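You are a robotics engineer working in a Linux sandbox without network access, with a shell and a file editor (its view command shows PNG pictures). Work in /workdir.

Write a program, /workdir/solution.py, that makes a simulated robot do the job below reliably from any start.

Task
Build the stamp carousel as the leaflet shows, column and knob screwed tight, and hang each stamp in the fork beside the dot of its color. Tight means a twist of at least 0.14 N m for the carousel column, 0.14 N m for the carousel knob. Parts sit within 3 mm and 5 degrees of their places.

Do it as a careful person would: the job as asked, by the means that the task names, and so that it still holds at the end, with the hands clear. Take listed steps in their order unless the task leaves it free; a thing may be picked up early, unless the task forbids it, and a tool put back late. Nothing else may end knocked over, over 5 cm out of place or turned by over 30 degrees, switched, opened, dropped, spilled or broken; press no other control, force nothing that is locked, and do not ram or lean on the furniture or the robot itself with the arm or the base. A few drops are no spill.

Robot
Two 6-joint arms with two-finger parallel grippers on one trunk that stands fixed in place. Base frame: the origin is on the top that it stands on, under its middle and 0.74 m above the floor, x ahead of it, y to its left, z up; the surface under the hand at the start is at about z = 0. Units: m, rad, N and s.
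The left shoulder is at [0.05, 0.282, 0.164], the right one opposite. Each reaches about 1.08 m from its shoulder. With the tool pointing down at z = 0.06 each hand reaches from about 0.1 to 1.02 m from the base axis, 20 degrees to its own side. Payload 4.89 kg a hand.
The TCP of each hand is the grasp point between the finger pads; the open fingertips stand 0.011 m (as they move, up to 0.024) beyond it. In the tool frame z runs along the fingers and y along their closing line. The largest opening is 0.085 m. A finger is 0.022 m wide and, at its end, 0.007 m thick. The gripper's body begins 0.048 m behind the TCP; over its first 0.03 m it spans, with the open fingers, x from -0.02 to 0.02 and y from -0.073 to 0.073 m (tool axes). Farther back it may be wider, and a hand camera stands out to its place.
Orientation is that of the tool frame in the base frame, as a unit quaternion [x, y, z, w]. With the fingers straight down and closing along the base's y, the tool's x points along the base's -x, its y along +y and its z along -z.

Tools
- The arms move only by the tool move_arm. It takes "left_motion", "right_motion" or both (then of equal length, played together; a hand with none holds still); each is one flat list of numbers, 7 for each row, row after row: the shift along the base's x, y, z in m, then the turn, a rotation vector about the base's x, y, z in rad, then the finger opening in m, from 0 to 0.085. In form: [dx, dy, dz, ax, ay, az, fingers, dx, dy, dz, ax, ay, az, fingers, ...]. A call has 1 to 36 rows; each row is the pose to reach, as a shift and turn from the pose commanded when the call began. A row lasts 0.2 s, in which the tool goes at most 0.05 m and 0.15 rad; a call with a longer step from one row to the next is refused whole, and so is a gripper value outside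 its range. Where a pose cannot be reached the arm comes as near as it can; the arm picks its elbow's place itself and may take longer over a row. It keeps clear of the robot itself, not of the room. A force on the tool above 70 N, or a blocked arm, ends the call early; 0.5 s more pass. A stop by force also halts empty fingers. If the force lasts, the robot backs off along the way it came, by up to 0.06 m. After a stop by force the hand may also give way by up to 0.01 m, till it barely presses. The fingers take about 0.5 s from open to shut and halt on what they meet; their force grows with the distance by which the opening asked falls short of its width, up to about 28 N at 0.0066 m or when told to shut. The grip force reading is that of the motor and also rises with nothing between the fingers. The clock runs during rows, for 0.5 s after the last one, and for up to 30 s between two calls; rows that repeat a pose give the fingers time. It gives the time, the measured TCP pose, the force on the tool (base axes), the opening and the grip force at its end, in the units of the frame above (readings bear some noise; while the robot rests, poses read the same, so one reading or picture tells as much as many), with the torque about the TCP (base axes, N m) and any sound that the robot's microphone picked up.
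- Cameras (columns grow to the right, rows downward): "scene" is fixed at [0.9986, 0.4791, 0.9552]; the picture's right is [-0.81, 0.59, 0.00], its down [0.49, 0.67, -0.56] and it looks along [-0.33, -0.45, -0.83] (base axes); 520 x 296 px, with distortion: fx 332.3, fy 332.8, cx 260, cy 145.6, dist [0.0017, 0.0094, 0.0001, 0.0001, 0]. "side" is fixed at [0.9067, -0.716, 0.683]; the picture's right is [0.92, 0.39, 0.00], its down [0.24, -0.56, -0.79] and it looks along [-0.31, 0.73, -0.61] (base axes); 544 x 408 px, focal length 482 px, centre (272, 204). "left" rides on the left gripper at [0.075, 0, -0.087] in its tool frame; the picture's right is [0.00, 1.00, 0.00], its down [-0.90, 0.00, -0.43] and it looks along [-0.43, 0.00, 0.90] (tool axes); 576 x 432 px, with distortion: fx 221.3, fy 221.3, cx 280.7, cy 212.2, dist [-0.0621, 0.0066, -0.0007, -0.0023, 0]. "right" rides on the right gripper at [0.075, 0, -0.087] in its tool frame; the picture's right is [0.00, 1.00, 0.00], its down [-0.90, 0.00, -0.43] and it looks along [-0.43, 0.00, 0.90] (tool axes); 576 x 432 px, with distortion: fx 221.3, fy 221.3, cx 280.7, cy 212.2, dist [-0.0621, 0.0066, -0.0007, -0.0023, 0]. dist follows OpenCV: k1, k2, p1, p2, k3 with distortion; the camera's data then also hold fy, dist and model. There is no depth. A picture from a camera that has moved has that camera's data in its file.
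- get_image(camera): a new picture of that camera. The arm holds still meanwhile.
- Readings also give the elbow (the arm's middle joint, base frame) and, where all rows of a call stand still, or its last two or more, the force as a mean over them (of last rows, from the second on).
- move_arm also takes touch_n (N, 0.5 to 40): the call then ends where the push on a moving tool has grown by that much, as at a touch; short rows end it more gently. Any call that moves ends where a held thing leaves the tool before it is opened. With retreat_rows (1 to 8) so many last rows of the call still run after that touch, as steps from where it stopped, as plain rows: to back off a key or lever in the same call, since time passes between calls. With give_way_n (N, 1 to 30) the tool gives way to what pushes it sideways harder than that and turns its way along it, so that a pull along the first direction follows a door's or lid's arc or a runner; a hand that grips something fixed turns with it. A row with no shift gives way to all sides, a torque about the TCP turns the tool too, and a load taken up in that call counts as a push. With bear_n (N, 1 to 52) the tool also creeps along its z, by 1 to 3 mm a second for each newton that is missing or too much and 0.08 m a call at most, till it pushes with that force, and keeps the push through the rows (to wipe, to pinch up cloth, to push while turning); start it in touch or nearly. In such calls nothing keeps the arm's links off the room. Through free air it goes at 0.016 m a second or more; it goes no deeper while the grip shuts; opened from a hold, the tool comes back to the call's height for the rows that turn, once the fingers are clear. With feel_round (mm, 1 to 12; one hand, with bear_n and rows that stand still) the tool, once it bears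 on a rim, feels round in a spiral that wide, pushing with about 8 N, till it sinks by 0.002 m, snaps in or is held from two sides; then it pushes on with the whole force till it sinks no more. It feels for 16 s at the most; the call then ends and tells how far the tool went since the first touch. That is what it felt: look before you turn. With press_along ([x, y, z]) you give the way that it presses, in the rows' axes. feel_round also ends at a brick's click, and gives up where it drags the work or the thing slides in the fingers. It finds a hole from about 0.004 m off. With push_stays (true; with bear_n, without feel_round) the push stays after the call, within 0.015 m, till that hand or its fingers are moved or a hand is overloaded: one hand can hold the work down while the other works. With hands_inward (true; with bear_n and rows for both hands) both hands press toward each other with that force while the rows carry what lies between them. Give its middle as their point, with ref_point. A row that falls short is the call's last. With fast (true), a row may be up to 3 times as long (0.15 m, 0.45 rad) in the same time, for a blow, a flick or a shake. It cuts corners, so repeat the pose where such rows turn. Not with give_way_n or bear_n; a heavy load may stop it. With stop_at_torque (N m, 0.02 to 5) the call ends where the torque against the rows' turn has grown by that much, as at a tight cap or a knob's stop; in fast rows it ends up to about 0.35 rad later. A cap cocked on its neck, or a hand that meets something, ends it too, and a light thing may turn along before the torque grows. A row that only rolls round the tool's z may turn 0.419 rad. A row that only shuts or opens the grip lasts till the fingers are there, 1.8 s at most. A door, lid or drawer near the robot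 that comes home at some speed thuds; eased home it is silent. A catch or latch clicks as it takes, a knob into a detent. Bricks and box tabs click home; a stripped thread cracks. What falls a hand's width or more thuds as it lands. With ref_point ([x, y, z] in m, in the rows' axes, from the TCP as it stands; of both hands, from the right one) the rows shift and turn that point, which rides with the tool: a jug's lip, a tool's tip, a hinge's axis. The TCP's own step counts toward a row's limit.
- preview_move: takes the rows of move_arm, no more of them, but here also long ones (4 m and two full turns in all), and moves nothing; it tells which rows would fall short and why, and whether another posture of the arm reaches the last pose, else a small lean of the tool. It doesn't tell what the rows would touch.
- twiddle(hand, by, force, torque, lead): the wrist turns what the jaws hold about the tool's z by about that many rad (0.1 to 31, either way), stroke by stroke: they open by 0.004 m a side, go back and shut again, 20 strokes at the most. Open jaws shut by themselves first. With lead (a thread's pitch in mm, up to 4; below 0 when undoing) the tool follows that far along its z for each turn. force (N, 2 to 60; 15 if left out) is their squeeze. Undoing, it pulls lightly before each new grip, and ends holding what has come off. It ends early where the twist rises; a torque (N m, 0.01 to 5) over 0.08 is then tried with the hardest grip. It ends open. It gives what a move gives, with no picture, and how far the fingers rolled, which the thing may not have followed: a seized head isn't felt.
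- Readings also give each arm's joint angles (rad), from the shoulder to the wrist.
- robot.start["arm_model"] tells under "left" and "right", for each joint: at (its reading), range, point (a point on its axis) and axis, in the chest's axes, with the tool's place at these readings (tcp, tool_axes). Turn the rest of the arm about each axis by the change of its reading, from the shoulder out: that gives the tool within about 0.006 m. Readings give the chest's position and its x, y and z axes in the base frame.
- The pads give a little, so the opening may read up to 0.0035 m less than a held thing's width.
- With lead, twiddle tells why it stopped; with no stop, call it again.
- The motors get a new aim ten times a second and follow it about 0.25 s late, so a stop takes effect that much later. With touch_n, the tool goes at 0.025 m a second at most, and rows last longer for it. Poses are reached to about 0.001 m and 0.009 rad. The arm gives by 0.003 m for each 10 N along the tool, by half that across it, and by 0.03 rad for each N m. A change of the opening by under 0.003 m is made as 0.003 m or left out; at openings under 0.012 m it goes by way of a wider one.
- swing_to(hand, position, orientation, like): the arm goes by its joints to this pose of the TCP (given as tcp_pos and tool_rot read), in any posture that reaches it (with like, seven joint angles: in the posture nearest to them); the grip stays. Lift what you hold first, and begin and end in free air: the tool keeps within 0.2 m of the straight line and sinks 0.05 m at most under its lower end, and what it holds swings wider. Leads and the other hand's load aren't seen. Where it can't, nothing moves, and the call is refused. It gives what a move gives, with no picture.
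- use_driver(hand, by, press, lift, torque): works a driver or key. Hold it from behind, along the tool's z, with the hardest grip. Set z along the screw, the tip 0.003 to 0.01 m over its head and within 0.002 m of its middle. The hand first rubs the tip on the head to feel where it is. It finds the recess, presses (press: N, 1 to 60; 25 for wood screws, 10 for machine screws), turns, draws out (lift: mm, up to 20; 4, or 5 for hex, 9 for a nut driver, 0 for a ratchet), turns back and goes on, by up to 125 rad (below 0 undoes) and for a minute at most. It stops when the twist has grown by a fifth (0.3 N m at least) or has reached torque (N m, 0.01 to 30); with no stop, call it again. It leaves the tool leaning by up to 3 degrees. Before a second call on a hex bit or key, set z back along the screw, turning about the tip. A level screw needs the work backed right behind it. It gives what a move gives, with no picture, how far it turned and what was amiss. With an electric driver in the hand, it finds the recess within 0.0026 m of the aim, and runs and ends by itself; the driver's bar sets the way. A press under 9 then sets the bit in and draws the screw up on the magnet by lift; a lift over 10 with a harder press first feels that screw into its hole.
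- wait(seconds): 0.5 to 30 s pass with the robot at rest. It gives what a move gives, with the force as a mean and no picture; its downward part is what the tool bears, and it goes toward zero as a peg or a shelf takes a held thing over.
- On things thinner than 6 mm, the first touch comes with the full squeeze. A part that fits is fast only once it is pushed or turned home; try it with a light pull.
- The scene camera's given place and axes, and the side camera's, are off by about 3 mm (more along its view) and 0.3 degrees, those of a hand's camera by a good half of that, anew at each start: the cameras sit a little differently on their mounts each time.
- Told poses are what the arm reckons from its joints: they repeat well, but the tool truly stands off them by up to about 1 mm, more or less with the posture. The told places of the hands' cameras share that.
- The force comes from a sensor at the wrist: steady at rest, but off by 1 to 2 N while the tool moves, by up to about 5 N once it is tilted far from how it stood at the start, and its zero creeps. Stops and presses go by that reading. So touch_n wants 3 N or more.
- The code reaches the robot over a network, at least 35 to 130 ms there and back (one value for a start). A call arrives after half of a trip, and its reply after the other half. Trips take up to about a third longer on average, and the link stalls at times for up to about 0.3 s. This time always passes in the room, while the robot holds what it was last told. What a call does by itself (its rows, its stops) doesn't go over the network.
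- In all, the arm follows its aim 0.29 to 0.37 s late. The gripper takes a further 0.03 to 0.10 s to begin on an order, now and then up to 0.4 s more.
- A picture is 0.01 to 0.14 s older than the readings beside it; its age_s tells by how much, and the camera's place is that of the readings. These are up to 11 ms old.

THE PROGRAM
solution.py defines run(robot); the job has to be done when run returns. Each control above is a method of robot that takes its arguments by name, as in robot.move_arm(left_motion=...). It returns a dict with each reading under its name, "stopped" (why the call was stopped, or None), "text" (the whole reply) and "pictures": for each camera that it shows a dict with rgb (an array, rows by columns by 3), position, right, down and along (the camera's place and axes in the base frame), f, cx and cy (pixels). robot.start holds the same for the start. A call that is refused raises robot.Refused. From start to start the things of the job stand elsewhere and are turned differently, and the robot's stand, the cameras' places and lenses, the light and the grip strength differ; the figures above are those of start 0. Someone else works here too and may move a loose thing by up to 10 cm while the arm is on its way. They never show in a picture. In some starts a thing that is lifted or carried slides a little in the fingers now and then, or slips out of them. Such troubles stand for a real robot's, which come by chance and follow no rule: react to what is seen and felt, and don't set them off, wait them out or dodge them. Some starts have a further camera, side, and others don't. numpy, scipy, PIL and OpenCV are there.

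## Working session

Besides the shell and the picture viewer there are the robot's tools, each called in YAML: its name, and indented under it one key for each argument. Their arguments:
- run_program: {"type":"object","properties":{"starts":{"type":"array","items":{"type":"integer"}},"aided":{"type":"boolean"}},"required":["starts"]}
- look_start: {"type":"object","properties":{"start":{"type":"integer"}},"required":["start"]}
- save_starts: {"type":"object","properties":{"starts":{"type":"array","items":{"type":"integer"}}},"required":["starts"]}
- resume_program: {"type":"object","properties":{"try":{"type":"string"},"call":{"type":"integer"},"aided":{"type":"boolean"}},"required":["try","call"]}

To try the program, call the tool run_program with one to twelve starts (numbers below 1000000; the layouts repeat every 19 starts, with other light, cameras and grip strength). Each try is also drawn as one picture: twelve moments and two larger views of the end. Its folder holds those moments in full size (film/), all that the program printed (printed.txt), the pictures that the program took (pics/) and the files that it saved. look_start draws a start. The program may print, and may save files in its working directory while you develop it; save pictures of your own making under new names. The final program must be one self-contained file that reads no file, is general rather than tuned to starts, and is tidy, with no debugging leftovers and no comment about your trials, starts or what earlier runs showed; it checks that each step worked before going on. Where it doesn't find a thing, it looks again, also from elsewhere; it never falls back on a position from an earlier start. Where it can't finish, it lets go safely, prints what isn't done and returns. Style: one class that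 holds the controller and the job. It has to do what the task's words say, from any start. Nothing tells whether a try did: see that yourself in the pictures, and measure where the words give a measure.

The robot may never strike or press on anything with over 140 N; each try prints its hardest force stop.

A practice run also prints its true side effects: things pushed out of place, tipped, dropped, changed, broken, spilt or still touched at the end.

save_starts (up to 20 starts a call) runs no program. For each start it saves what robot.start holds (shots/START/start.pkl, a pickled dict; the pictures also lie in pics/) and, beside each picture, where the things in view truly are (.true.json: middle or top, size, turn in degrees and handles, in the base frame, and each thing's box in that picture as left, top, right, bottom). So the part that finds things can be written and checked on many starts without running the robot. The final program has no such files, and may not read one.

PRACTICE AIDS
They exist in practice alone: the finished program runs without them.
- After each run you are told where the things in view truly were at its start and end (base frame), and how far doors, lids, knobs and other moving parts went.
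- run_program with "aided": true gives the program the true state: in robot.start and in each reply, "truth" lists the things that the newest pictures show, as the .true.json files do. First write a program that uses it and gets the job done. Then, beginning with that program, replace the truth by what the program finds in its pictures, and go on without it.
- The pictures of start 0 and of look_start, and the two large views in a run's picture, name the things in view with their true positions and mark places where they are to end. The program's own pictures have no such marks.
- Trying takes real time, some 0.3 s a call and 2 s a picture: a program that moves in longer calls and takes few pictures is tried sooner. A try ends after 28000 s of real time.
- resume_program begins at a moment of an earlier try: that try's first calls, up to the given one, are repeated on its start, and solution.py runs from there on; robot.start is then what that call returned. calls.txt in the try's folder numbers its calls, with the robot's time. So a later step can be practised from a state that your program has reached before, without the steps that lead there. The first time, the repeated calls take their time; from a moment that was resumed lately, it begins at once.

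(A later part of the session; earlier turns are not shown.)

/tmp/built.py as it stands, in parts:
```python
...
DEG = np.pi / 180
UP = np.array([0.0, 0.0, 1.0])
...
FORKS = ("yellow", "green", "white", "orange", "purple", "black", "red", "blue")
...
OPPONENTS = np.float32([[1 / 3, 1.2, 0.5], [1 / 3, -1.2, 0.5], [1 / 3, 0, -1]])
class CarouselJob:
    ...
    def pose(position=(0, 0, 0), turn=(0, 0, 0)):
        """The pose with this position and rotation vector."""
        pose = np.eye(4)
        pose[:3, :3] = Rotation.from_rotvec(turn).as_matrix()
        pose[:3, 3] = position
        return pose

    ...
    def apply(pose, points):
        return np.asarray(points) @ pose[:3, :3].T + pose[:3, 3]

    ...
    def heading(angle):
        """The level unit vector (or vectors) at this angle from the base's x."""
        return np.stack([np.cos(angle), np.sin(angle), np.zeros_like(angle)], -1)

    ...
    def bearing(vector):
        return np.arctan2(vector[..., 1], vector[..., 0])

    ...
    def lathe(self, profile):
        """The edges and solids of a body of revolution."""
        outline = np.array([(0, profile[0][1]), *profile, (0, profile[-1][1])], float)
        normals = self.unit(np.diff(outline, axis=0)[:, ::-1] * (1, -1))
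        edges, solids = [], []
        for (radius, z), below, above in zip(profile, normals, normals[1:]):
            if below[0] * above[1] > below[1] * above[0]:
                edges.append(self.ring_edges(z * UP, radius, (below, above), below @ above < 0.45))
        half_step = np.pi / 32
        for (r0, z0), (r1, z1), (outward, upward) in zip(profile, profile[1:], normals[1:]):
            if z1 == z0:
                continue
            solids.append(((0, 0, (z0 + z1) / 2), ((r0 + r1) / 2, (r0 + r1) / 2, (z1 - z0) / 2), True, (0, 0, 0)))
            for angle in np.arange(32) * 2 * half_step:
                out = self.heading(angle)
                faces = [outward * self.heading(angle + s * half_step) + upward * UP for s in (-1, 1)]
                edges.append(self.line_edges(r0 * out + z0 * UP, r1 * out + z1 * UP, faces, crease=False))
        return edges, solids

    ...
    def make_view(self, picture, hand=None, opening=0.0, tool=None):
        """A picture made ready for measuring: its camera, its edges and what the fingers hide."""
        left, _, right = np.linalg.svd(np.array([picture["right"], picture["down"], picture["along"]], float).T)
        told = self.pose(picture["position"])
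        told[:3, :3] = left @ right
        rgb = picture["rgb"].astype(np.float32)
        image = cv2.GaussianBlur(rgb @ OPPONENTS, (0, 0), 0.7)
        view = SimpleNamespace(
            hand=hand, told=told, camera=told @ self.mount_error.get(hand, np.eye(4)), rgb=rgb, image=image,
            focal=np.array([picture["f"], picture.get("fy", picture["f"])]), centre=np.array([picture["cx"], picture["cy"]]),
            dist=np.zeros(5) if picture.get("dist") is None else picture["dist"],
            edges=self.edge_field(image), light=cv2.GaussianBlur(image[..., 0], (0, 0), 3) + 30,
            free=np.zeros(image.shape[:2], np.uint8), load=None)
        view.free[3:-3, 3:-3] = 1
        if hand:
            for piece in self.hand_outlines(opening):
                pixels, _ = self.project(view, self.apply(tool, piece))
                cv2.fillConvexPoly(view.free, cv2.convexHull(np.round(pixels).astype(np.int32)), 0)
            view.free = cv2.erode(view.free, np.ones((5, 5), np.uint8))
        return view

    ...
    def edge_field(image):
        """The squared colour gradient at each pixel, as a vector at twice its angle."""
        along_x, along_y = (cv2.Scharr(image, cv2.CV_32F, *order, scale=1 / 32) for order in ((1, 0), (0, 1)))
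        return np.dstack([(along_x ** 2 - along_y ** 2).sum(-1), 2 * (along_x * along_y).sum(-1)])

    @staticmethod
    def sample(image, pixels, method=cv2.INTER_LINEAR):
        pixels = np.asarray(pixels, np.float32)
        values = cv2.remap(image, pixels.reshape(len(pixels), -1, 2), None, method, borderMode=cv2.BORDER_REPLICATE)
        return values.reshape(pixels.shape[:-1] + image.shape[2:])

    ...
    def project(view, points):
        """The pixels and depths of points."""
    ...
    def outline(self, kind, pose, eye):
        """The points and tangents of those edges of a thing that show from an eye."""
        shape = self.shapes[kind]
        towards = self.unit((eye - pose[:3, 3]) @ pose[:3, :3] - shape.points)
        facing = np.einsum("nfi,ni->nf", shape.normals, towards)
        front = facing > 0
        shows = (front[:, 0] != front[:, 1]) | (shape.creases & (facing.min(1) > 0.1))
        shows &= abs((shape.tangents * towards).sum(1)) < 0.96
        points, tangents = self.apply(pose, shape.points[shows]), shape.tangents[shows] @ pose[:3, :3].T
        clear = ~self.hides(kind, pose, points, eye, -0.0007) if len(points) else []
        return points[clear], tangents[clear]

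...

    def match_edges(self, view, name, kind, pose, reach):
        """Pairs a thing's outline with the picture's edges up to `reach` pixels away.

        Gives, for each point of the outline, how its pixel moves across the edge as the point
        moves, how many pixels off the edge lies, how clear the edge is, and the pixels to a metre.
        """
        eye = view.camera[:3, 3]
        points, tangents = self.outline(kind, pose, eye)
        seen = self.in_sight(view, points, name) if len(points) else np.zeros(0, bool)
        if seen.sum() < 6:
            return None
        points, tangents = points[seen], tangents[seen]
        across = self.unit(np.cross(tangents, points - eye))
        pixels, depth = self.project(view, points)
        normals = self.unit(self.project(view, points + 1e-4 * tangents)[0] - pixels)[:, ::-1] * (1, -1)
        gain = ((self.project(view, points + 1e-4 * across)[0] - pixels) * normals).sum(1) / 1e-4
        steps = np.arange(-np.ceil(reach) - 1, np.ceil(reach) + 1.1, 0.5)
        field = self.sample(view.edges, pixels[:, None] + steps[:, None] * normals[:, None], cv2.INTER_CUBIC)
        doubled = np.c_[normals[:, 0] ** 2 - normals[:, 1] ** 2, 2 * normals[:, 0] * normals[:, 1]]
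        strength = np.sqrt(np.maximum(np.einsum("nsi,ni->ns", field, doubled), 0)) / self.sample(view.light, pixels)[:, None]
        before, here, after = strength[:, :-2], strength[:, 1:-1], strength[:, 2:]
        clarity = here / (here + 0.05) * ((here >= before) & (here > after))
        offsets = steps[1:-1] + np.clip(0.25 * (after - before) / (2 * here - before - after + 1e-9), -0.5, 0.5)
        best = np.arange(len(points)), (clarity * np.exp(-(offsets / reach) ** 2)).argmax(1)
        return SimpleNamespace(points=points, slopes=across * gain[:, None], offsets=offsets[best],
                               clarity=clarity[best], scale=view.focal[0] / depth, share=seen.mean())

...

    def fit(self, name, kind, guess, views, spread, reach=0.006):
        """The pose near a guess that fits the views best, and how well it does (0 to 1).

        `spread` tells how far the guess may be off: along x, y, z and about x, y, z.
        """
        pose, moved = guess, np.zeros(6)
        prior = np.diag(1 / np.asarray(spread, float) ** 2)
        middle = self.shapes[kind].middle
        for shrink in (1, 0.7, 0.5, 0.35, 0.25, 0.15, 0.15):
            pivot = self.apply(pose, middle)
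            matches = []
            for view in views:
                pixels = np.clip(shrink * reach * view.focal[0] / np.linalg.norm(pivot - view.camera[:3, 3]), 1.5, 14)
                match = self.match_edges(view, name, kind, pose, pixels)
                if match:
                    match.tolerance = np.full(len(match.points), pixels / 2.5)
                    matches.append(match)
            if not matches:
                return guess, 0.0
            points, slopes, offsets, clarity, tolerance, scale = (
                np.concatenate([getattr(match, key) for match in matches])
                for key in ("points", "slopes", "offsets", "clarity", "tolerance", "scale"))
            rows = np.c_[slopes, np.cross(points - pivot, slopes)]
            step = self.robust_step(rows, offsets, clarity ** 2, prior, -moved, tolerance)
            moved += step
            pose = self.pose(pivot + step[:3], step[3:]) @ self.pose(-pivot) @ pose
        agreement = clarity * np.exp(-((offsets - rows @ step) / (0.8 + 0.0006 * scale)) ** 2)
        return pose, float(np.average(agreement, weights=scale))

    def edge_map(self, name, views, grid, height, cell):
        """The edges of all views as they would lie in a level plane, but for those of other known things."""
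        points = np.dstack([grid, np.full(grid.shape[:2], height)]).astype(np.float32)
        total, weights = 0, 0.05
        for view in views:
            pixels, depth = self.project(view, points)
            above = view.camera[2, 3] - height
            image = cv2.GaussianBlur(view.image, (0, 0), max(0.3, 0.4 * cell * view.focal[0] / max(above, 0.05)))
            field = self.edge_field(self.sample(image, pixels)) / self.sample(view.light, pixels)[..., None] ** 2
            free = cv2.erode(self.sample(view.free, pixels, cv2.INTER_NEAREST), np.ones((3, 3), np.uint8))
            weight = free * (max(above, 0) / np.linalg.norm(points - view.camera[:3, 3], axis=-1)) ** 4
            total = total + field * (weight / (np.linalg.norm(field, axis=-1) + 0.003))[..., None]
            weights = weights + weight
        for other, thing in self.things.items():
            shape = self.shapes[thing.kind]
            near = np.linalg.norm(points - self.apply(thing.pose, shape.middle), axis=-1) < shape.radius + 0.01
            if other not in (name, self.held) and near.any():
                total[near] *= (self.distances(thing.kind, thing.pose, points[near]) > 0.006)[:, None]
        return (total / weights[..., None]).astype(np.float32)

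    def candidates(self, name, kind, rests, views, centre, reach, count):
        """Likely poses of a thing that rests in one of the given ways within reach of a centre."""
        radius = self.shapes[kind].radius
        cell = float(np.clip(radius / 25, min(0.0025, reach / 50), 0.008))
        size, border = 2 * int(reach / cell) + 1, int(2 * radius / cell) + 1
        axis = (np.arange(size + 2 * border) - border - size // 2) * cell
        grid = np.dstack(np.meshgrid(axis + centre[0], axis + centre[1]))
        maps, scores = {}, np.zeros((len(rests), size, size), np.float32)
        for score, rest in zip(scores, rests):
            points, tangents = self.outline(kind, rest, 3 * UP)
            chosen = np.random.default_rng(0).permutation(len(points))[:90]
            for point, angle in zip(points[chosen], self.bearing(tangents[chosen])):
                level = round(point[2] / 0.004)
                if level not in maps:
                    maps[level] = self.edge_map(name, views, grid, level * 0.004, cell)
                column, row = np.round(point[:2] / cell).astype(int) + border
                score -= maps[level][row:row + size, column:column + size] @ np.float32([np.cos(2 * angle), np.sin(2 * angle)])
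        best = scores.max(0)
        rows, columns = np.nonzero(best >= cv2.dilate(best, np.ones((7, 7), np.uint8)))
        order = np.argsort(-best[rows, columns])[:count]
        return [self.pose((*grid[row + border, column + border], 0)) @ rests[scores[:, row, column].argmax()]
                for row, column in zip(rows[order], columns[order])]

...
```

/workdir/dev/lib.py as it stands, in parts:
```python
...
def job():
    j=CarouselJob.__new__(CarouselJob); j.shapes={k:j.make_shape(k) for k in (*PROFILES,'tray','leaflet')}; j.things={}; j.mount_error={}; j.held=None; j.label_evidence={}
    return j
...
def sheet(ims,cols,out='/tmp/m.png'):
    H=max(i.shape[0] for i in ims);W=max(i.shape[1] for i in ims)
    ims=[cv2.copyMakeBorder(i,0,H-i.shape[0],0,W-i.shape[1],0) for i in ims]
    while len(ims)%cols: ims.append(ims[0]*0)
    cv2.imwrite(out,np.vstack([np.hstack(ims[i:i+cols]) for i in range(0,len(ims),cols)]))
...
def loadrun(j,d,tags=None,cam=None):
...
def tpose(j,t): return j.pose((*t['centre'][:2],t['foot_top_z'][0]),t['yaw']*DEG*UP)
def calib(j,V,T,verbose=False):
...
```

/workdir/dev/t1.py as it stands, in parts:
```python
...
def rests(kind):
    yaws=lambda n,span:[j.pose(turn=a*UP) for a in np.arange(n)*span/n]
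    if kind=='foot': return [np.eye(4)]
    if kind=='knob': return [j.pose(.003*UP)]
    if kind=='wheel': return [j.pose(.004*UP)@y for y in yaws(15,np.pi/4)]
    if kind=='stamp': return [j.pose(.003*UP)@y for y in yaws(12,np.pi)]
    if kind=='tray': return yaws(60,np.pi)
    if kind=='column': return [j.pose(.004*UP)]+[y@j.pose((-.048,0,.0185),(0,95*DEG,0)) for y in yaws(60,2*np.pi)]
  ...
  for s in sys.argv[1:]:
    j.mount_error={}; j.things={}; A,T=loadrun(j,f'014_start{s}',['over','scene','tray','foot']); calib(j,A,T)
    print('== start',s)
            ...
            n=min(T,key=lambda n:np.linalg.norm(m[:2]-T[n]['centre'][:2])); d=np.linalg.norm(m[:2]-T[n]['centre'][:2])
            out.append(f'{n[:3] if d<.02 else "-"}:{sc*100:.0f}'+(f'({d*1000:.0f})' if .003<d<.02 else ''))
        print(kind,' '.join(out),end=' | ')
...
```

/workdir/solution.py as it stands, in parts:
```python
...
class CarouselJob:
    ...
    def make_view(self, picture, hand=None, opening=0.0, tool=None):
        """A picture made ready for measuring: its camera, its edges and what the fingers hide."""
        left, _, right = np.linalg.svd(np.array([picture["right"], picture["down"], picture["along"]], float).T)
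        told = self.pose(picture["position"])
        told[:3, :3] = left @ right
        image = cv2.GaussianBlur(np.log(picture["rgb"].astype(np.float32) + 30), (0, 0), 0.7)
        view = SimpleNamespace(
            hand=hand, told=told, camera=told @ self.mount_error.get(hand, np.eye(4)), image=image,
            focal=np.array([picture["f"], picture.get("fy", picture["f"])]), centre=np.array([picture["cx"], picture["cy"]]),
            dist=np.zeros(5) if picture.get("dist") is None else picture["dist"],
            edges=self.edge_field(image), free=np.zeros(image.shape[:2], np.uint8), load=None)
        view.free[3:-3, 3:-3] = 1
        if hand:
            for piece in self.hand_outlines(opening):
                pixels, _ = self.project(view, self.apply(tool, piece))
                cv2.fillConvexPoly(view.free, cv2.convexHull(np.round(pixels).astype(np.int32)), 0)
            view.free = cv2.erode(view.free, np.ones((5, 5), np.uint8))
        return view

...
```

View /tmp/m.png

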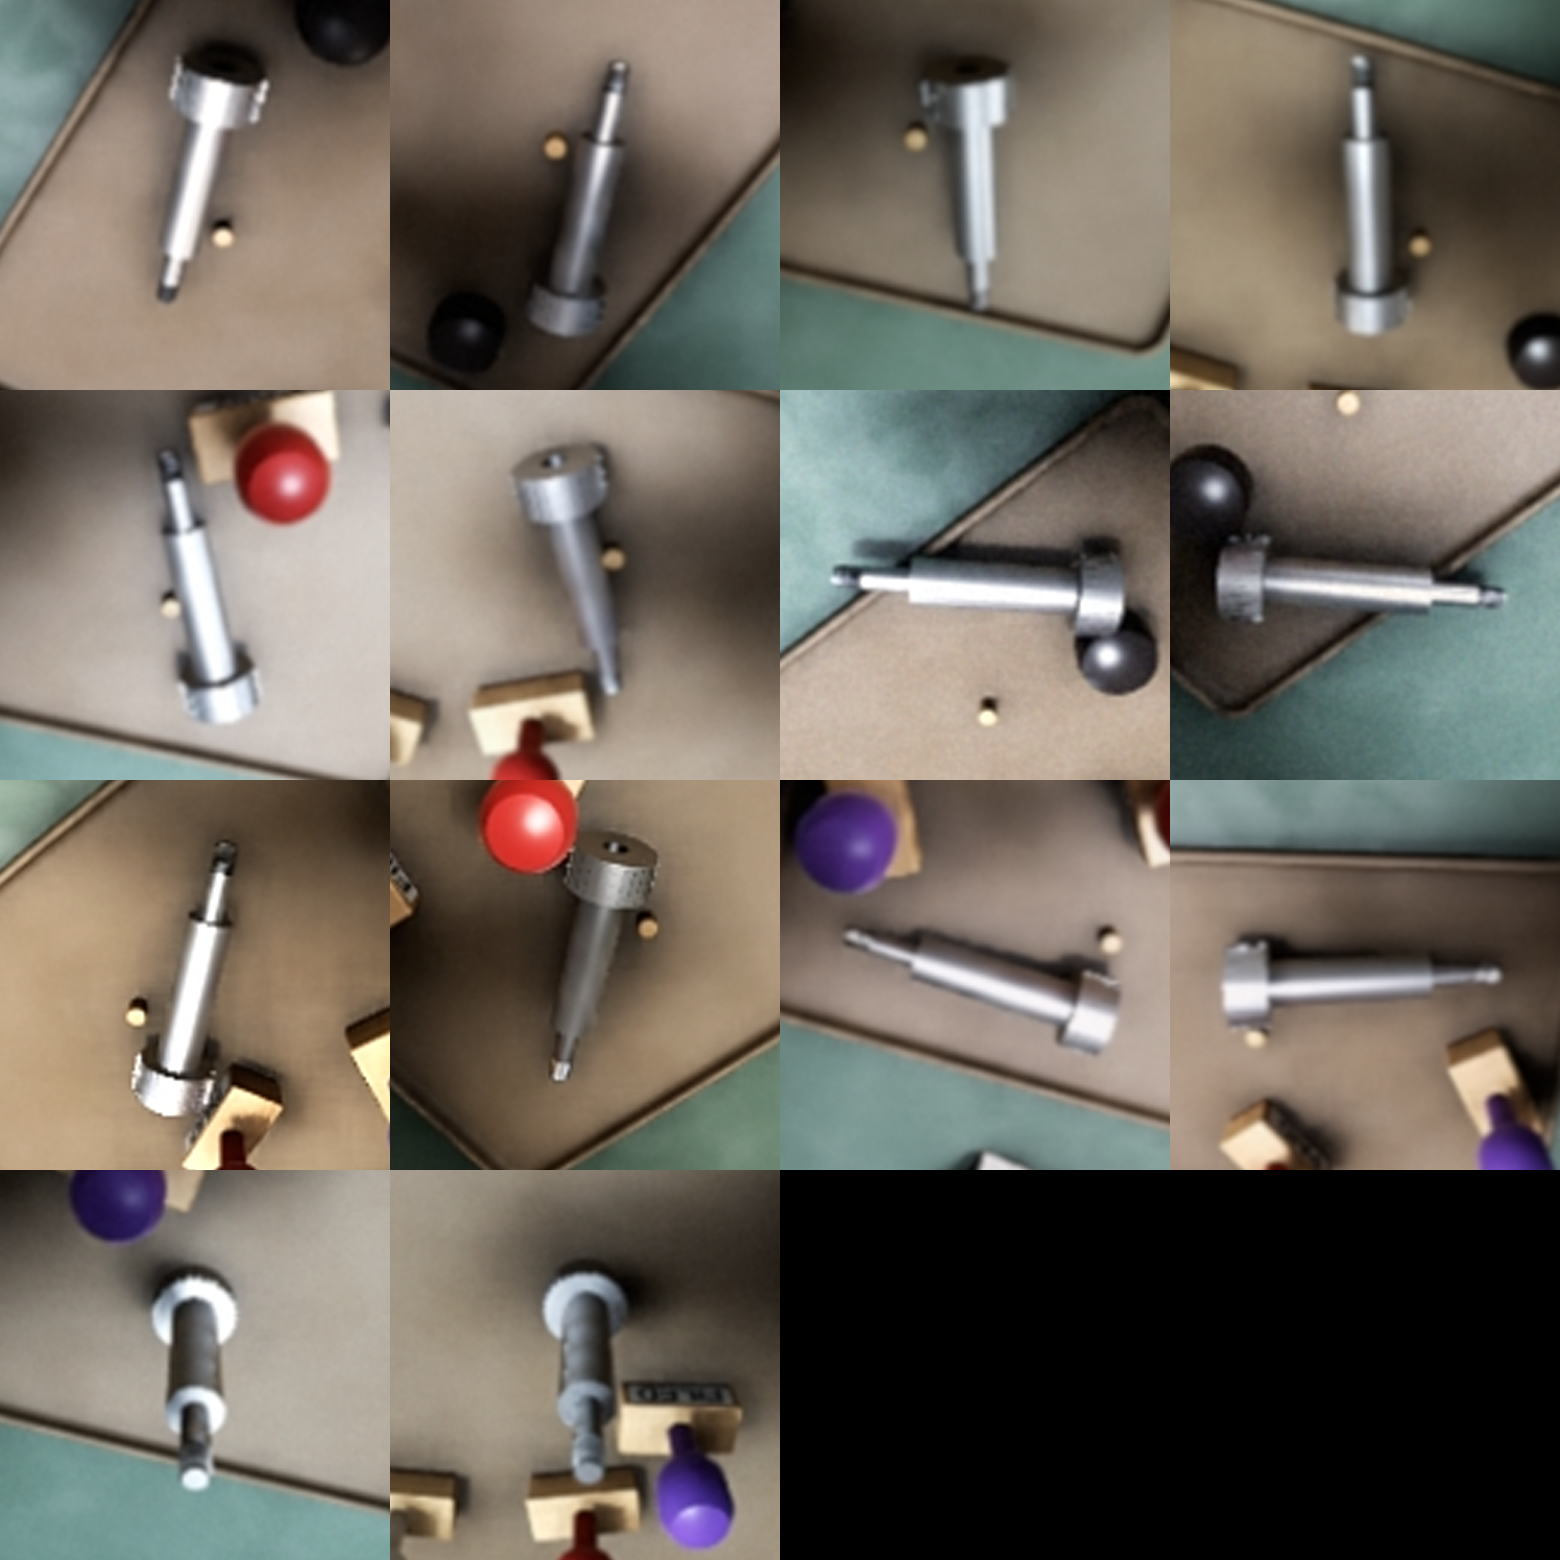

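```bash
cd /workdir
cd dev && cat > t12.py <<'E'
from lib import *
import built
from t1 import rests
def feat(j,v,mode):
    rgb=v.rgb
    if mode[0]=='lin':
        im=cv2.GaussianBlur(rgb@(built.OPPONENTS*np.float32([1,mode[1],mode[1]])),(0,0),.7); v.light=cv2.GaussianBlur(im[...,0],(0,0),3)+30
    else:
        im=np.log(cv2.GaussianBlur(rgb,(0,0),.7)+mode[3])@(built.OPPONENTS*np.float32([mode[2],mode[1],mode[1]])); v.light=np.ones(im.shape[:2],np.float32)
    v.image=im.astype(np.float32); v.edges=j.edge_field(v.image)
j=job(); D={}
for s in (38,39,44,48,50,56,40):
    j.mount_error={}; j.things={}; A,T=loadrun(j,f'014_start{s}',['tray','foot','column'],'left'); calib(j,A,T); D[s]=([v for v in A if v.tag!='foot'],T)
modes=[('lin',1),('lin',3),('log',2,.5,30),('log',3,.5,30),('log',3,.25,30)]
for mode in modes[int(sys.argv[1])::2]:
  print(mode)
  for s,(A,T) in D.items():
    for v in A: feat(j,v,mode)
    j.things={}
    for n,t in T.items():
        if n!='column': j.things[n]=SimpleNamespace(kind='tray' if 'tray' in n else 'stamp' if n in FORKS else n,pose=tpose(j,t))
    V=[v for v in A if v.tag=='tray']; c=np.array(T['column']['centre']); W=[v for v in A if v.tag=='column']
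    line=[]
    for views,cen,reach in ((V,(.5,.3),.25),(W,c+.03,.12)):
        C=j.candidates('x','column',rests('column'),views,cen,reach,5); o=[]
        for i,p in enumerate(C):
            q,sc=j.fit('x','column',p,views,[.01,.01,.003,.05,.05,.2],.004)
            d=np.linalg.norm(j.apply(q,(0,0,.048))[:2]-c[:2])
            o.append(f'{sc*100:.0f}'+(f'({d*1000:.1f}@{j.bearing(q[:3,2])/DEG:.0f})' if d<.025 else ''))
        line.append(' '.join(o))
    print(s,' || '.join(line))
E
(python t12.py 0 > /tmp/a.txt & python t12.py 1 > /tmp/b.txt; wait); cat /tmp/a.txt /tmp/b.txt
```

```text
('lin', 1)
38 23(3.6@102) 25(15.7@-63) 19 18 28 || 39(1.9@-66) 29(13.4@-66) 15 19(10.4@-67) 22
39 42(2.1@-158) 28(13.5@-155) 22 25 19 || 40(1.9@-158) 25 22(13.8@-162) 21 23
44 35(2.5@26) 18 0 22 23 || 34(3.6@22) 25 24 21 18(21.6@27)
48 28(15.9@-124) 28(2.4@58) 19 25 20 || 26(13.2@60) 32(6.7@-133) 28(15.1@55) 24 20
50 49(4.4@135) 22 31(18.3@143) 23 23 || 42(1.1@134) 30 24 23(22.3@133) 19
56 40(4.0@94) 24(15.2@103) 23 23(15.6@-88) 32 || 42(2.7@89) 24 21(16.8@88) 23(10.8@-74) 26
40 57(1.0@19) 19 18 20 19 || 61(1.1@-169) 30 21 20 15
('log', 2, 0.5, 30)
38 24(15.5@-63) 28(5.5@-63) 22 15 25 || 35(2.0@-67) 28(14.0@-67) 13 17 16(11.7@-75)
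39 36(0.7@-158) 25(13.0@-158) 21 18 17 || 43(1.1@-157) 27 25(13.4@22) 20(13.5@16) 18
44 29(1.0@27) 0 23 5 20(14.4@32) || 39(0.4@27) 24 28 22 23
48 18 27 28 20(0.8@42) 22 || 23(13.3@59) 24(15.7@55) 26 16 22
50 29(1.4@132) 29 28 30 31 || 41(1.5@133) 34 25 17 17
56 26(3.7@87) 25 22(15.1@88) 0 19 || 40(0.6@90) 30 21(15.0@78) 22(11.4@-76) 20
40 47(0.8@-162) 28 24 26 25 || 51(1.1@36) 31 18 19 18
('log', 3, 0.25, 30)
38 23(15.2@-62) 33(2.2@-67) 23 27 17(14.7@108) || 37(2.2@-67) 31(14.0@-67) 18(22.0@-72) 20 14
39 43(0.3@-159) 28(13.4@-158) 22 28 18 || 42(0.9@-158) 30(13.2@-157) 29 24(15.5@18) 22(16.1@17)
44 36(0.6@27) 23(13.6@28) 25 5 26 || 39(0.3@27) 27 30 25 18
48 21 31 28 25 23 || 27(16.1@-113) 28 20 25(5.5@42) 25
50 34(2.0@131) 33 31 31 32 || 42(0.9@133) 36 29 18 21
56 29(3.0@88) 27 22(15.0@88) 29 19 || 45(0.6@91) 29 21(14.9@85) 21 21
40 37(1.0@-115) 32 31 29 28 || 47(1.0@101) 31 23 19 21
('lin', 3)
38 27(15.7@-63) 19 21 18 19 || 40(1.1@-66) 31(13.4@-66) 19 14 27
39 43(1.6@-158) 28(13.4@-156) 19 16 20 || 42(1.6@-158) 25(12.9@-157) 30 25(12.6@15) 25(15.9@20)
44 36(1.6@27) 24(14.5@32) 0 7 20 || 42(0.3@27) 25 28 25 20
48 29(16.4@-122) 27(2.3@58) 28 22 22 || 27(13.1@60) 32(6.9@-133) 31(15.2@55) 29 19
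50 39(1.9@132) 26 23 25 23 || 45(1.6@132) 32 24(22.0@133) 28 25
56 39(0.5@93) 25(15.1@88) 23(16.1@-89) 25 25(15.5@103) || 45(1.6@91) 29 23(15.7@81) 20(11.7@-78) 22(17.2@-84)
40 58(1.0@-17) 24 23 23 22 || 63(1.0@-138) 32 26 20 23
('log', 3, 0.5, 30)
38 26(15.2@-64) 34(1.2@-67) 23 17 19(15.0@110) || 38(2.1@-67) 31(14.0@-67) 20 15 18(11.6@-76)
39 43(0.4@-159) 28(13.1@-158) 22 20 28 || 46(1.0@-158) 32(12.7@-157) 28 24(16.0@17) 23(15.2@18)
44 36(0.6@27) 23(14.1@27) 25 6 0 || 41(0.4@27) 27 30 25 18
48 21 27 23(0.7@43) 31 25 || 27(16.1@-113) 26(5.0@42) 20 27(15.8@54) 25
50 33(1.7@131) 34 31 32 32 || 43(0.9@133) 36 32 19 18
56 30(3.3@88) 28 24(15.1@88) 29 20 || 45(0.6@91) 32 22(14.9@78) 22(11.4@-78) 21
40 47(0.9@-152) 32 29 31 28 || 52(1.2@96) 32 22 22 21
```

```bash
cd /workdir/dev && cat > t13.py <<'E'
from lib import *
j=job(); ims=[]
for s in (38,44,48,50,56):
    j.mount_error={}; j.things={}; A,T=loadrun(j,f'014_start{s}',['tray','column'],'left')
    c=np.array(T['column']['centre']); 
    W=[v for v in A if v.tag=='column']+[v for v in A if v.tag=='tray'][:2]
    for v in W: 
        u=j.project(v,c[None])[0][0].round().astype(int); L=np.log(cv2.GaussianBlur(v.rgb,(0,0),.8)+10)
        ch=np.dstack([L[...,2]-L[...,0],L[...,2]-L[...,1]])
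        m=ch.min(-1)
        cr=lambda im:cv2.resize(cv2.copyMakeBorder(im,100,100,100,100,0)[u[1]+35:u[1]+165,u[0]+35:u[0]+165],None,fx=1.5,fy=1.5)
        ims.append(cr(v.raw[...,::-1].copy())); ims.append(cr(cv2.cvtColor(np.clip(200+m*400,0,255).astype(np.uint8),cv2.COLOR_GRAY2BGR)))
sheet(ims,8)
E
python t13.py
```

```text
(no output)
```

View /tmp/m.png

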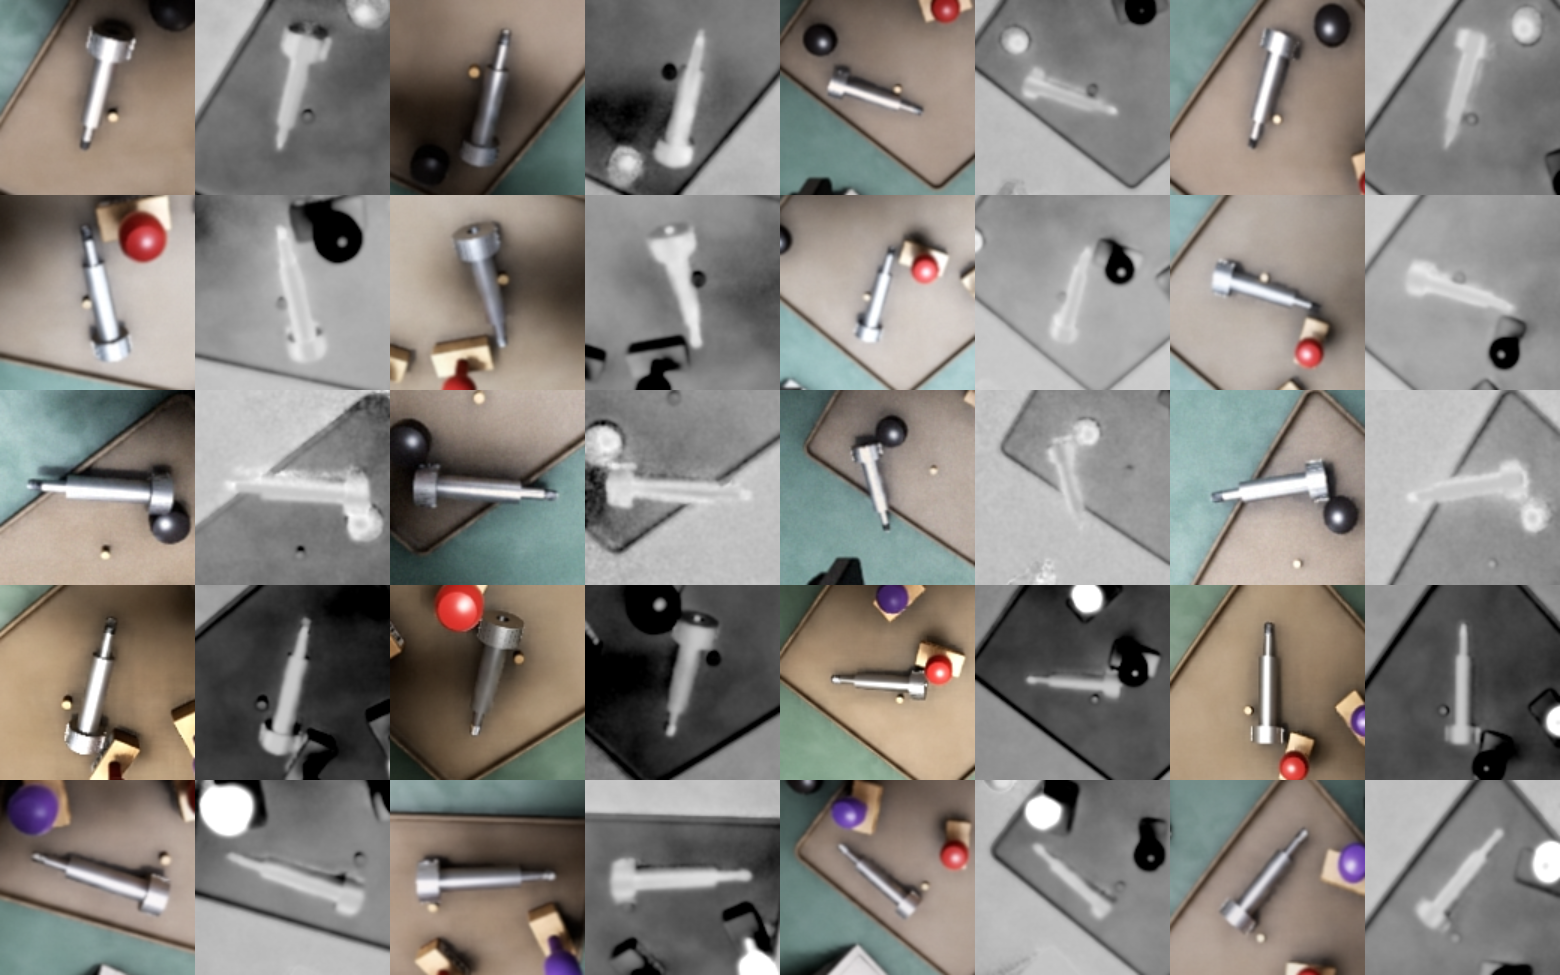

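```bash
cd /workdir/dev && python - <<'E'
s=open('t12.py').read()
s=s.replace("    else:\n        im=np.log","""    elif mode[0]=='grey':
        L=np.log(cv2.GaussianBlur(rgb,(0,0),.8)+15); r,g,b=L[...,0],L[...,1],L[...,2]
        m=np.minimum(b-r,r-g+.15) if mode[1]==0 else b-g if mode[1]==1 else np.minimum(b-r,2*(b-g)+.05)
        im=np.dstack([m*mode[2],L.mean(-1)*mode[3]]); v.light=np.ones(im.shape[:2],np.float32)
    else:
        im=np.log""")
s=s.replace("modes=[('lin',1),('lin',3),('log',2,.5,30),('log',3,.5,30),('log',3,.25,30)]","modes=[('grey',0,1,0),('grey',1,2,0),('grey',2,1,0),('grey',0,1,.15)]\nR=rests('column')+[j.pose(turn=a*UP)@j.pose((-.048,0,.0185),(0,89*DEG,0)) for a in np.arange(60)*6*DEG]")
s=s.replace("rests('column'),views","R,views")
open('t12.py','w').write(s)
E
(python t12.py 0 > /tmp/a.txt & python t12.py 1 > /tmp/b.txt; wait); cat /tmp/a.txt /tmp/b.txt
```

```text
('grey', 0, 1, 0)
38 20(1.0@-66) 19 13 17 12 || 25(1.4@-67) 13 18 14 19
39 28(0.6@-159) 18 6 8 6 || 30(0.9@-158) 24 17 15 14
44 19 7 8 6 9 || 20 24 22(1.0@27) 15 16
48 17 16 22 19 21 || 25(1.3@-127) 20 19 11 19
50 20 20 24 20 23 || 27(0.5@132) 27 17 12 21
56 20(2.6@91) 19 8 15(13.0@87) 7 || 22(2.3@88) 22 17 19 14
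40 17 18 16 19 17 || 22 31(1.0@90) 15 16 19
('grey', 2, 1, 0)
38 20(1.0@-66) 16 10 11 15 || 25(1.3@-67) 11 16 14 16
39 28(0.5@-159) 9 6 5 11 || 24(7.5@-158) 24 25 13 14
44 8 21 8 7 7 || 21 23 22(1.0@27) 15 14
48 17 16 19 17 16 || 27(1.3@-127) 20 18 12 12
50 22 22 24 24(2.3@131) 25 || 28(0.5@132) 27 20 20 14
56 20(2.6@91) 15 0 15(13.0@87) 5 || 22(2.3@88) 23 11 17 15
40 17 19 18 16 18 || 22 30(0.7@69) 12 19 19
('grey', 1, 2, 0)
38 19(1.3@-66) 16 10 12 8 || 26(1.1@-67) 18 13 17 15
39 30(0.5@-159) 10 6 5 11 || 26(7.6@-158) 21 25 13 15
44 0 0 9 0 21 || 19 23(1.1@27) 16 13 14
48 15 15 17 15 22 || 28(1.3@-127) 13 18 18 13
50 28(2.2@131) 22 22 24 25 || 35(0.9@133) 20 10 21 17
56 20(1.2@90) 15 16(13.1@88) 0 5 || 22(2.3@88) 11 15 11 12
40 17 19 18 16 18 || 16 32(0.9@84) 19 20 14
('grey', 0, 1, 0.15)
38 20(0.8@-66) 17 15 18 13 || 27(1.9@-67) 18 13 14 19
39 28(0.8@-159) 17 17 6 8 || 31(1.0@-158) 24 17 13 14
44 19 0 8 6 9 || 20 24 25(1.9@27) 17 16
48 18 17 25(1.6@-127) 22 20 || 31(1.1@-127) 19 19 20(14.9@-127) 19
50 20 20 24(2.0@131) 24 20 || 33(0.9@133) 27 17 23 13
56 22(2.6@91) 20 16(12.9@87) 16 8 || 25(1.5@90) 23 19 18 14
40 17 18 17 19 17 || 35(1.1@66) 25 19 16 17
```

```bash
cd /workdir && python - <<'E'
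s=open('src/20_vision.py').read()
s=s.replace('''        image = cv2.GaussianBlur(rgb @ OPPONENTS, (0, 0), 0.7)
        view = SimpleNamespace(
            hand=hand, told=told, camera=told @ self.mount_error.get(hand, np.eye(4)), rgb=rgb, image=image,
''','''        logs = np.log(cv2.GaussianBlur(rgb, (0, 0), 0.7) + 25)
        red, green, blue = np.moveaxis(logs, -1, 0)
        images = {False: logs @ OPPONENTS, True: GG*np.minimum(blue - red, red - green + 0.15)[..., None]}
        view = SimpleNamespace(
            hand=hand, told=told, camera=told @ self.mount_error.get(hand, np.eye(4)), rgb=rgb, images=images,
''')
s=s.replace('''            edges=self.edge_field(image), light=cv2.GaussianBlur(image[..., 0], (0, 0), 3) + 30,
            free=np.zeros(image.shape[:2], np.uint8), load=None)''','''            edges={grey: self.edge_field(image) for grey, image in images.items()},
            free=np.zeros(rgb.shape[:2], np.uint8), load=None)''')
s=s.replace('''        """The squared colour gradient at each pixel, as a vector at twice its angle."""
        along_x, along_y = (cv2.Scharr(image, cv2.CV_32F, *order, scale=1 / 32) for order in ((1, 0), (0, 1)))
        return np.dstack([(along_x ** 2 - along_y ** 2).sum(-1), 2 * (along_x * along_y).sum(-1)])
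''','''        """The gradient at each pixel, times its length. That of a colour image has no sign: its angle is doubled."""
        along_x, along_y = (cv2.Scharr(image, cv2.CV_32F, *order, scale=1 / 32) for order in ((1, 0), (0, 1)))
        if along_x.ndim == 2:
            return np.dstack([along_x, along_y]) * np.hypot(along_x, along_y)[..., None]
        return np.dstack([(along_x ** 2 - along_y ** 2).sum(-1), 2 * (along_x * along_y).sum(-1)])

    @staticmethod
    def probes(inward, grey):
        """The unit vectors that the edge field has where the angles `inward` lead into a thing."""
        angles = inward * (1 if grey else 2)
        return np.stack([np.cos(angles), np.sin(angles)], -1).astype(np.float32)
''')
s=s.replace('''        """The points and tangents of those edges of a thing that show from an eye."""''','''        """The points and tangents of those edges of a thing that show from an eye; they run clockwise round it."""''')
s=s.replace('''        points, tangents = self.apply(pose, shape.points[shows]), shape.tangents[shows] @ pose[:3, :3].T
''','''        sense = np.where((np.cross(towards, shape.tangents) * shape.normals.sum(1)).sum(1) > 0, 1, -1)
        points, tangents = self.apply(pose, shape.points[shows]), (shape.tangents * sense[:, None])[shows] @ pose[:3, :3].T
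''')
s=s.replace("def match_edges(self, view, name, kind, pose, reach):","def match_edges(self, view, name, kind, pose, reach, grey=False):")
s=s.replace("[:, ::-1] * (1, -1)\n        gain","[:, ::-1] * (-1, 1)\n        gain")
s=s.replace('''        field = self.sample(view.edges, pixels''','''        field = self.sample(view.edges[grey], pixels''')
s=s.replace('''        doubled = np.c_[normals[:, 0] ** 2 - normals[:, 1] ** 2, 2 * normals[:, 0] * normals[:, 1]]
        strength = np.sqrt(np.maximum(np.einsum("nsi,ni->ns", field, doubled), 0)) / self.sample(view.light, pixels)[:, None]
''','''        strength = np.sqrt(np.maximum(np.einsum("nsi,ni->ns", field, self.probes(self.bearing(normals), grey)), 0))
''')
s=s.replace("clarity = here / (here + 0.05) *","clarity = here ** 2 / (here ** 2 + CC ** 2) *")
s=s.replace("views, spread, reach=0.006):","views, spread, reach=0.006, grey=False):").replace("kind, pose, pixels)\n","kind, pose, pixels, grey)\n")
s=s.replace("def edge_map(self, name, views, grid, height, cell):","def edge_map(self, name, views, grid, height, cell, grey):")
s=s.replace("cv2.GaussianBlur(view.image, ","cv2.GaussianBlur(view.images[grey], ").replace(" / self.sample(view.light, pixels)[..., None] ** 2","")
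s=s.replace("axis=-1) + 0.003))","axis=-1) + CC ** 2))")
s=s.replace("centre, reach, count):","centre, reach, count, grey=False):").replace("level * 0.004, cell)","level * 0.004, cell, grey)")
s=s.replace("for point, angle in zip(points[chosen], self.bearing(tangents[chosen])):","for point, probe in zip(points[chosen], self.probes(self.bearing(tangents[chosen]) - 90 * DEG, grey)):")
s=s.replace("score -= maps[level][row:row + size, column:column + size] @ np.float32([np.cos(2 * angle), np.sin(2 * angle)])","score += maps[level][row:row + size, column:column + size] @ probe")
open('src/20_vision.py','w').write(s)
s=open('src/00_head.py').read()
s+="GG=1.5;CC=.05\n"
open('src/00_head.py','w').write(s)
E
cd dev && cat > t12.py <<'E'
from lib import *
import built
from t1 import rests
j=job(); R=rests('column')+[j.pose(turn=a*UP)@j.pose((-.048,0,.0185),(0,89*DEG,0)) for a in np.arange(60)*6*DEG]
for built.GG,grey in [(1.5,True),(2.5,True),(1,False)][int(sys.argv[1])::2]:
  print(built.GG,grey)
  for s in (38,39,44,47,48,50,56,40):
    j.mount_error={}; j.things={}; A,T=loadrun(j,f'014_start{s}',['tray','foot','column'],'left'); calib(j,A,T)
    for n,t in T.items():
        if n!='column': j.things[n]=SimpleNamespace(kind='tray' if 'tray' in n else 'stamp' if n in FORKS else n,pose=tpose(j,t))
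    V=[v for v in A if v.tag=='tray']; c=np.array(T['column']['centre']); W=[v for v in A if v.tag=='column']
    line=[]
    for views,cen,reach in ((V,(.5,.3),.25),(W,c+.03,.12)):
        if not views: continue
        C=j.candidates('x','column',R,views,cen,reach,5,grey); o=[]
        for i,p in enumerate(C):
            q,sc=j.fit('x','column',p,views,[.01,.01,.003,.05,.05,.2],.004,grey)
            d=np.linalg.norm(j.apply(q,(0,0,.048))[:2]-c[:2])
            o.append(f'{sc*100:.0f}'+(f'({d*1000:.1f}@{j.bearing(q[:3,2])/DEG:.0f})' if d<.025 else ''))
        line.append(' '.join(o))
    print(s,' || '.join(line))
E
(python t12.py 0 > /tmp/a.txt & sleep 1; python t12.py 1 > /tmp/b.txt; wait); cat /tmp/a.txt /tmp/b.txt
```

```text
1.5 True
38 26(1.3@-66) 26 24 25 26 || 33(1.7@-67) 15 14 15 14
39 40(0.2@-159) 21 18(23.6@22) 23 24 || 38(1.1@-158) 25(11.5@-158) 20 19 24
44 25(0.9@26) 21 22 20 20 || 29(1.1@27) 16 20(14.3@28) 16 10
47 34(0.9@-108) 18 25 23 25
48 27 28 25 25 23 || 33(1.0@-127) 23 21 18 13
50 40(2.4@134) 24(17.2@129) 20 25 24 || 34(0.5@132) 22 17 16 21
56 29(1.4@92) 19(13.9@89) 22 20 24 || 37(0.7@91) 16 13(23.2@96) 12 12
40 23(1.2@-130) 22 21 23 22 || 34(2.3@-9) 16 16 17 11
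1 False
38 51(1.4@-67) 27 24 18 16 || 49(1.9@-66) 18(20.2@103) 27 18 19
39 50(1.8@-157) 24 24 21 23 || 54(1.6@-158) 17 19 13 15
44 26 28 25 24 14 || 48(0.5@28) 28 18 17 16(25.0@-169)
47 48(1.3@-108) 23 19 23 19
48 48(1.1@-130) 26 26 24 23 || 55(0.9@-129) 22 28(15.1@55) 25 27
50 22 60(3.9@134) 24 22 26 || 52(1.4@133) 22 37 24 19
56 49(3.4@94) 24(16.2@87) 24(16.3@-84) 26 24 || 46(0.6@92) 32 17 25(17.4@88) 26
40 65(1.0@-157) 19 21 23 21 || 68(1.2@-30) 38 18 22 20
2.5 True
38 37(1.7@-66) 20 22 27 18(22.9@-69) || 42(2.1@-67) 21 21 20 18
39 50(0.5@-159) 22(23.9@22) 20 20 24 || 45(1.1@-158) 32(13.5@-158) 24 23 20
44 38(0.5@27) 23 26 22 22 || 37(1.9@27) 21 21 16 15
47 42(0.5@-108) 25 23 25 26
48 39(0.4@-128) 31 31 29 29 || 42(0.8@-127) 31 27 21(24.6@-117) 24
50 45(1.8@134) 20 25 22 18 || 43(0.7@132) 24 19 26 20
56 35(2.8@89) 20(20.5@89) 19 25 20 || 46(0.7@91) 22 19(22.1@92) 20 16
40 34(1.3@-132) 23 19 26 24 || 40(2.2@-9) 18 15 23 14
```

```bash
cd /workdir && python - <<'E'
s=open('src/20_vision.py').read()
s=s.replace('''        logs = np.log(cv2.GaussianBlur(rgb, (0, 0), 0.7) + 25)
        red, green, blue = np.moveaxis(logs, -1, 0)
        images = {False: logs @ OPPONENTS, True: GG*np.minimum(blue - red, red - green + 0.15)[..., None]}
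''','''        image = np.log(cv2.GaussianBlur(rgb, (0, 0), 0.7) + 25) @ OPPONENTS
''').replace("images=images","image=image").replace('''            edges={grey: self.edge_field(image) for grey, image in images.items()},
            free=''','''            edges=self.edge_field(image), free=''')
a=s.index('        """The gradient at each pixel'); b=s.index('    @staticmethod\n    def sample')
s=s[:a]+'''        """The squared colour gradient at each pixel, as a vector at twice its angle."""
        along_x, along_y = (cv2.Scharr(image, cv2.CV_32F, *order, scale=1 / 32) for order in ((1, 0), (0, 1)))
        return np.dstack([(along_x ** 2 - along_y ** 2).sum(-1), 2 * (along_x * along_y).sum(-1)])

    def doubled(self, directions):
        """Unit vectors at twice the angles of these directions."""
        return self.heading(2 * self.bearing(directions))[..., :2].astype(np.float32)

'''+s[b:]
s=s.replace("; they run clockwise round it.",".")
s=s.replace('''        sense = np.where((np.cross(towards, shape.tangents) * shape.normals.sum(1)).sum(1) > 0, 1, -1)
''','').replace("(shape.tangents * sense[:, None])[shows]","shape.tangents[shows]")
s=s.replace(", grey=False)",")").replace("view.edges[grey]","view.edges").replace("self.probes(self.bearing(normals), grey)","self.doubled(normals)").replace("view.images[grey]","view.image")
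s=s.replace("self.probes(self.bearing(tangents[chosen]) - 90 * DEG, grey)","self.doubled(tangents[chosen])").replace("score += maps","score -= maps").replace(", grey)",")")
open('src/20_vision.py','w').write(s)
E
grep -n grey src/20_vision.py; cd dev && cat > t12.py <<'E'
from lib import *
import built
from t1 import rests
j=job(); R=rests('column')+[j.pose(turn=a*UP)@j.pose((-.048,0,.0185),(0,89*DEG,0)) for a in np.arange(60)*6*DEG]; O=built.OPPONENTS.copy()
for lum,ch,built.CC in [(1,1,.05),(1,2,.05),(.7,2,.05),(1,2,.08),(1,3,.08),(1,1.5,.035)][int(sys.argv[1])::2]:
  print(lum,ch,built.CC); built.OPPONENTS=(O*[lum,ch,ch]).astype(np.float32); rows={}
  for s in (38,39,44,47,48,50,56,40):
    j.mount_error={}; j.things={}; A,T=loadrun(j,f'014_start{s}',['tray','foot','column'],'left'); calib(j,A,T)
    V=[v for v in A if v.tag=='tray']; W=[v for v in A if v.tag=='column']
    for label,kind,views,RR,cnt in (('colT','column',V,R,8),('colH','column',W,R,5),('knob','knob',V,rests('knob'),4),('stamp','stamp',V,rests('stamp'),9)):
        j.things={}; kindof=lambda n:'tray' if 'tray' in n else 'stamp' if n in FORKS else n
        for n,t in T.items():
            if n!='column' and kindof(n)!=kind and (kind!='stamp' or n!='knob'): j.things[n]=SimpleNamespace(kind=kindof(n),pose=tpose(j,t))
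        if not views: continue
        tr=[np.array(t['centre']) for n,t in T.items() if kindof(n)==kind and t['centre'][1]>0]
        C=j.candidates('x',kind,RR,views,*(((.52,.3),.22) if label!='colH' else (tr[0]+.03,.12)),cnt); good={};bad=[0]
        for i,p in enumerate(C):
            q,sc=j.fit('x',kind,p,views,[.01,.01,.003,.05,.05,.2] if kind=='column' else [.01,.01,.002,.01,.01,.2],.004)
            d=[np.linalg.norm(j.apply(q,j.shapes[kind].middle)[:2]-c[:2]) for c in tr]
            if min(d)<.005: good[np.argmin(d)]=max(sc,good.get(np.argmin(d),0))
            else: bad.append(sc)
        rows.setdefault(label,[]).append(f'{min(good.get(i,0) for i in range(len(tr)))*100:.0f}/{max(bad)*100:.0f}')
  for k,v in rows.items(): print('  ',k,' '.join(v))
E
(python t12.py 0 > /tmp/a.txt & sleep 1; python t12.py 1 > /tmp/b.txt; wait); cat /tmp/a.txt /tmp/b.txt
```

```text
1 1 0.05
   colT 51/31 50/24 41/32 48/23 48/28 60/29 49/26 65/23
   colH 49/27 54/19 48/28 55/28 52/37 46/33 68/38
   knob 75/43 69/32 66/45 85/41 73/35 88/45 78/41 73/61
   stamp 55/26 49/24 48/30 58/26 55/30 63/26 50/23 55/24
0.7 2 0.05
   colT 48/30 45/27 38/28 39/29 45/27 55/30 39/27 61/26
   colH 45/26 53/26 49/31 54/28 51/37 47/31 65/37
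   knob 72/39 65/33 65/42 76/41 70/41 78/44 59/39 71/58
   stamp 59/25 46/23 49/32 59/19 56/29 64/23 55/24 59/23
1 3 0.08
   colT 45/29 43/27 35/27 39/28 43/28 52/29 30/26 58/25
   colH 43/25 51/25 47/31 52/27 50/38 45/28 62/37
   knob 71/39 63/32 64/41 74/40 68/40 77/44 58/22 70/56
   stamp 58/25 43/23 47/31 58/19 54/27 63/23 53/23 57/23
1 2 0.05
   colT 53/32 51/28 43/29 45/30 49/29 46/31 44/29 66/28
   colH 49/28 57/24 52/29 57/30 53/39 46/36 71/39
   knob 74/42 68/33 68/46 83/42 72/35 85/45 71/41 73/62
   stamp 60/27 51/25 53/33 62/28 59/34 66/31 57/26 61/25
1 2 0.08
   colT 45/28 43/26 34/26 40/22 42/25 40/25 36/24 57/21
   colH 42/25 49/28 43/29 51/25 47/35 38/33 63/35
   knob 71/38 64/36 64/42 79/39 69/42 82/43 67/38 70/54
   stamp 52/24 46/22 43/29 54/23 50/28 60/23 47/20 52/22
1 1.5 0.035
   colT 57/34 55/29 45/32 51/33 53/33 51/33 53/33 69/30
   colH 54/27 60/22 55/31 60/33 57/41 51/35 73/41
   knob 75/44 70/36 68/47 85/43 74/55 88/65 77/44 74/65
   stamp 62/30 55/27 57/34 63/31 61/34 68/28 58/28 63/26
```

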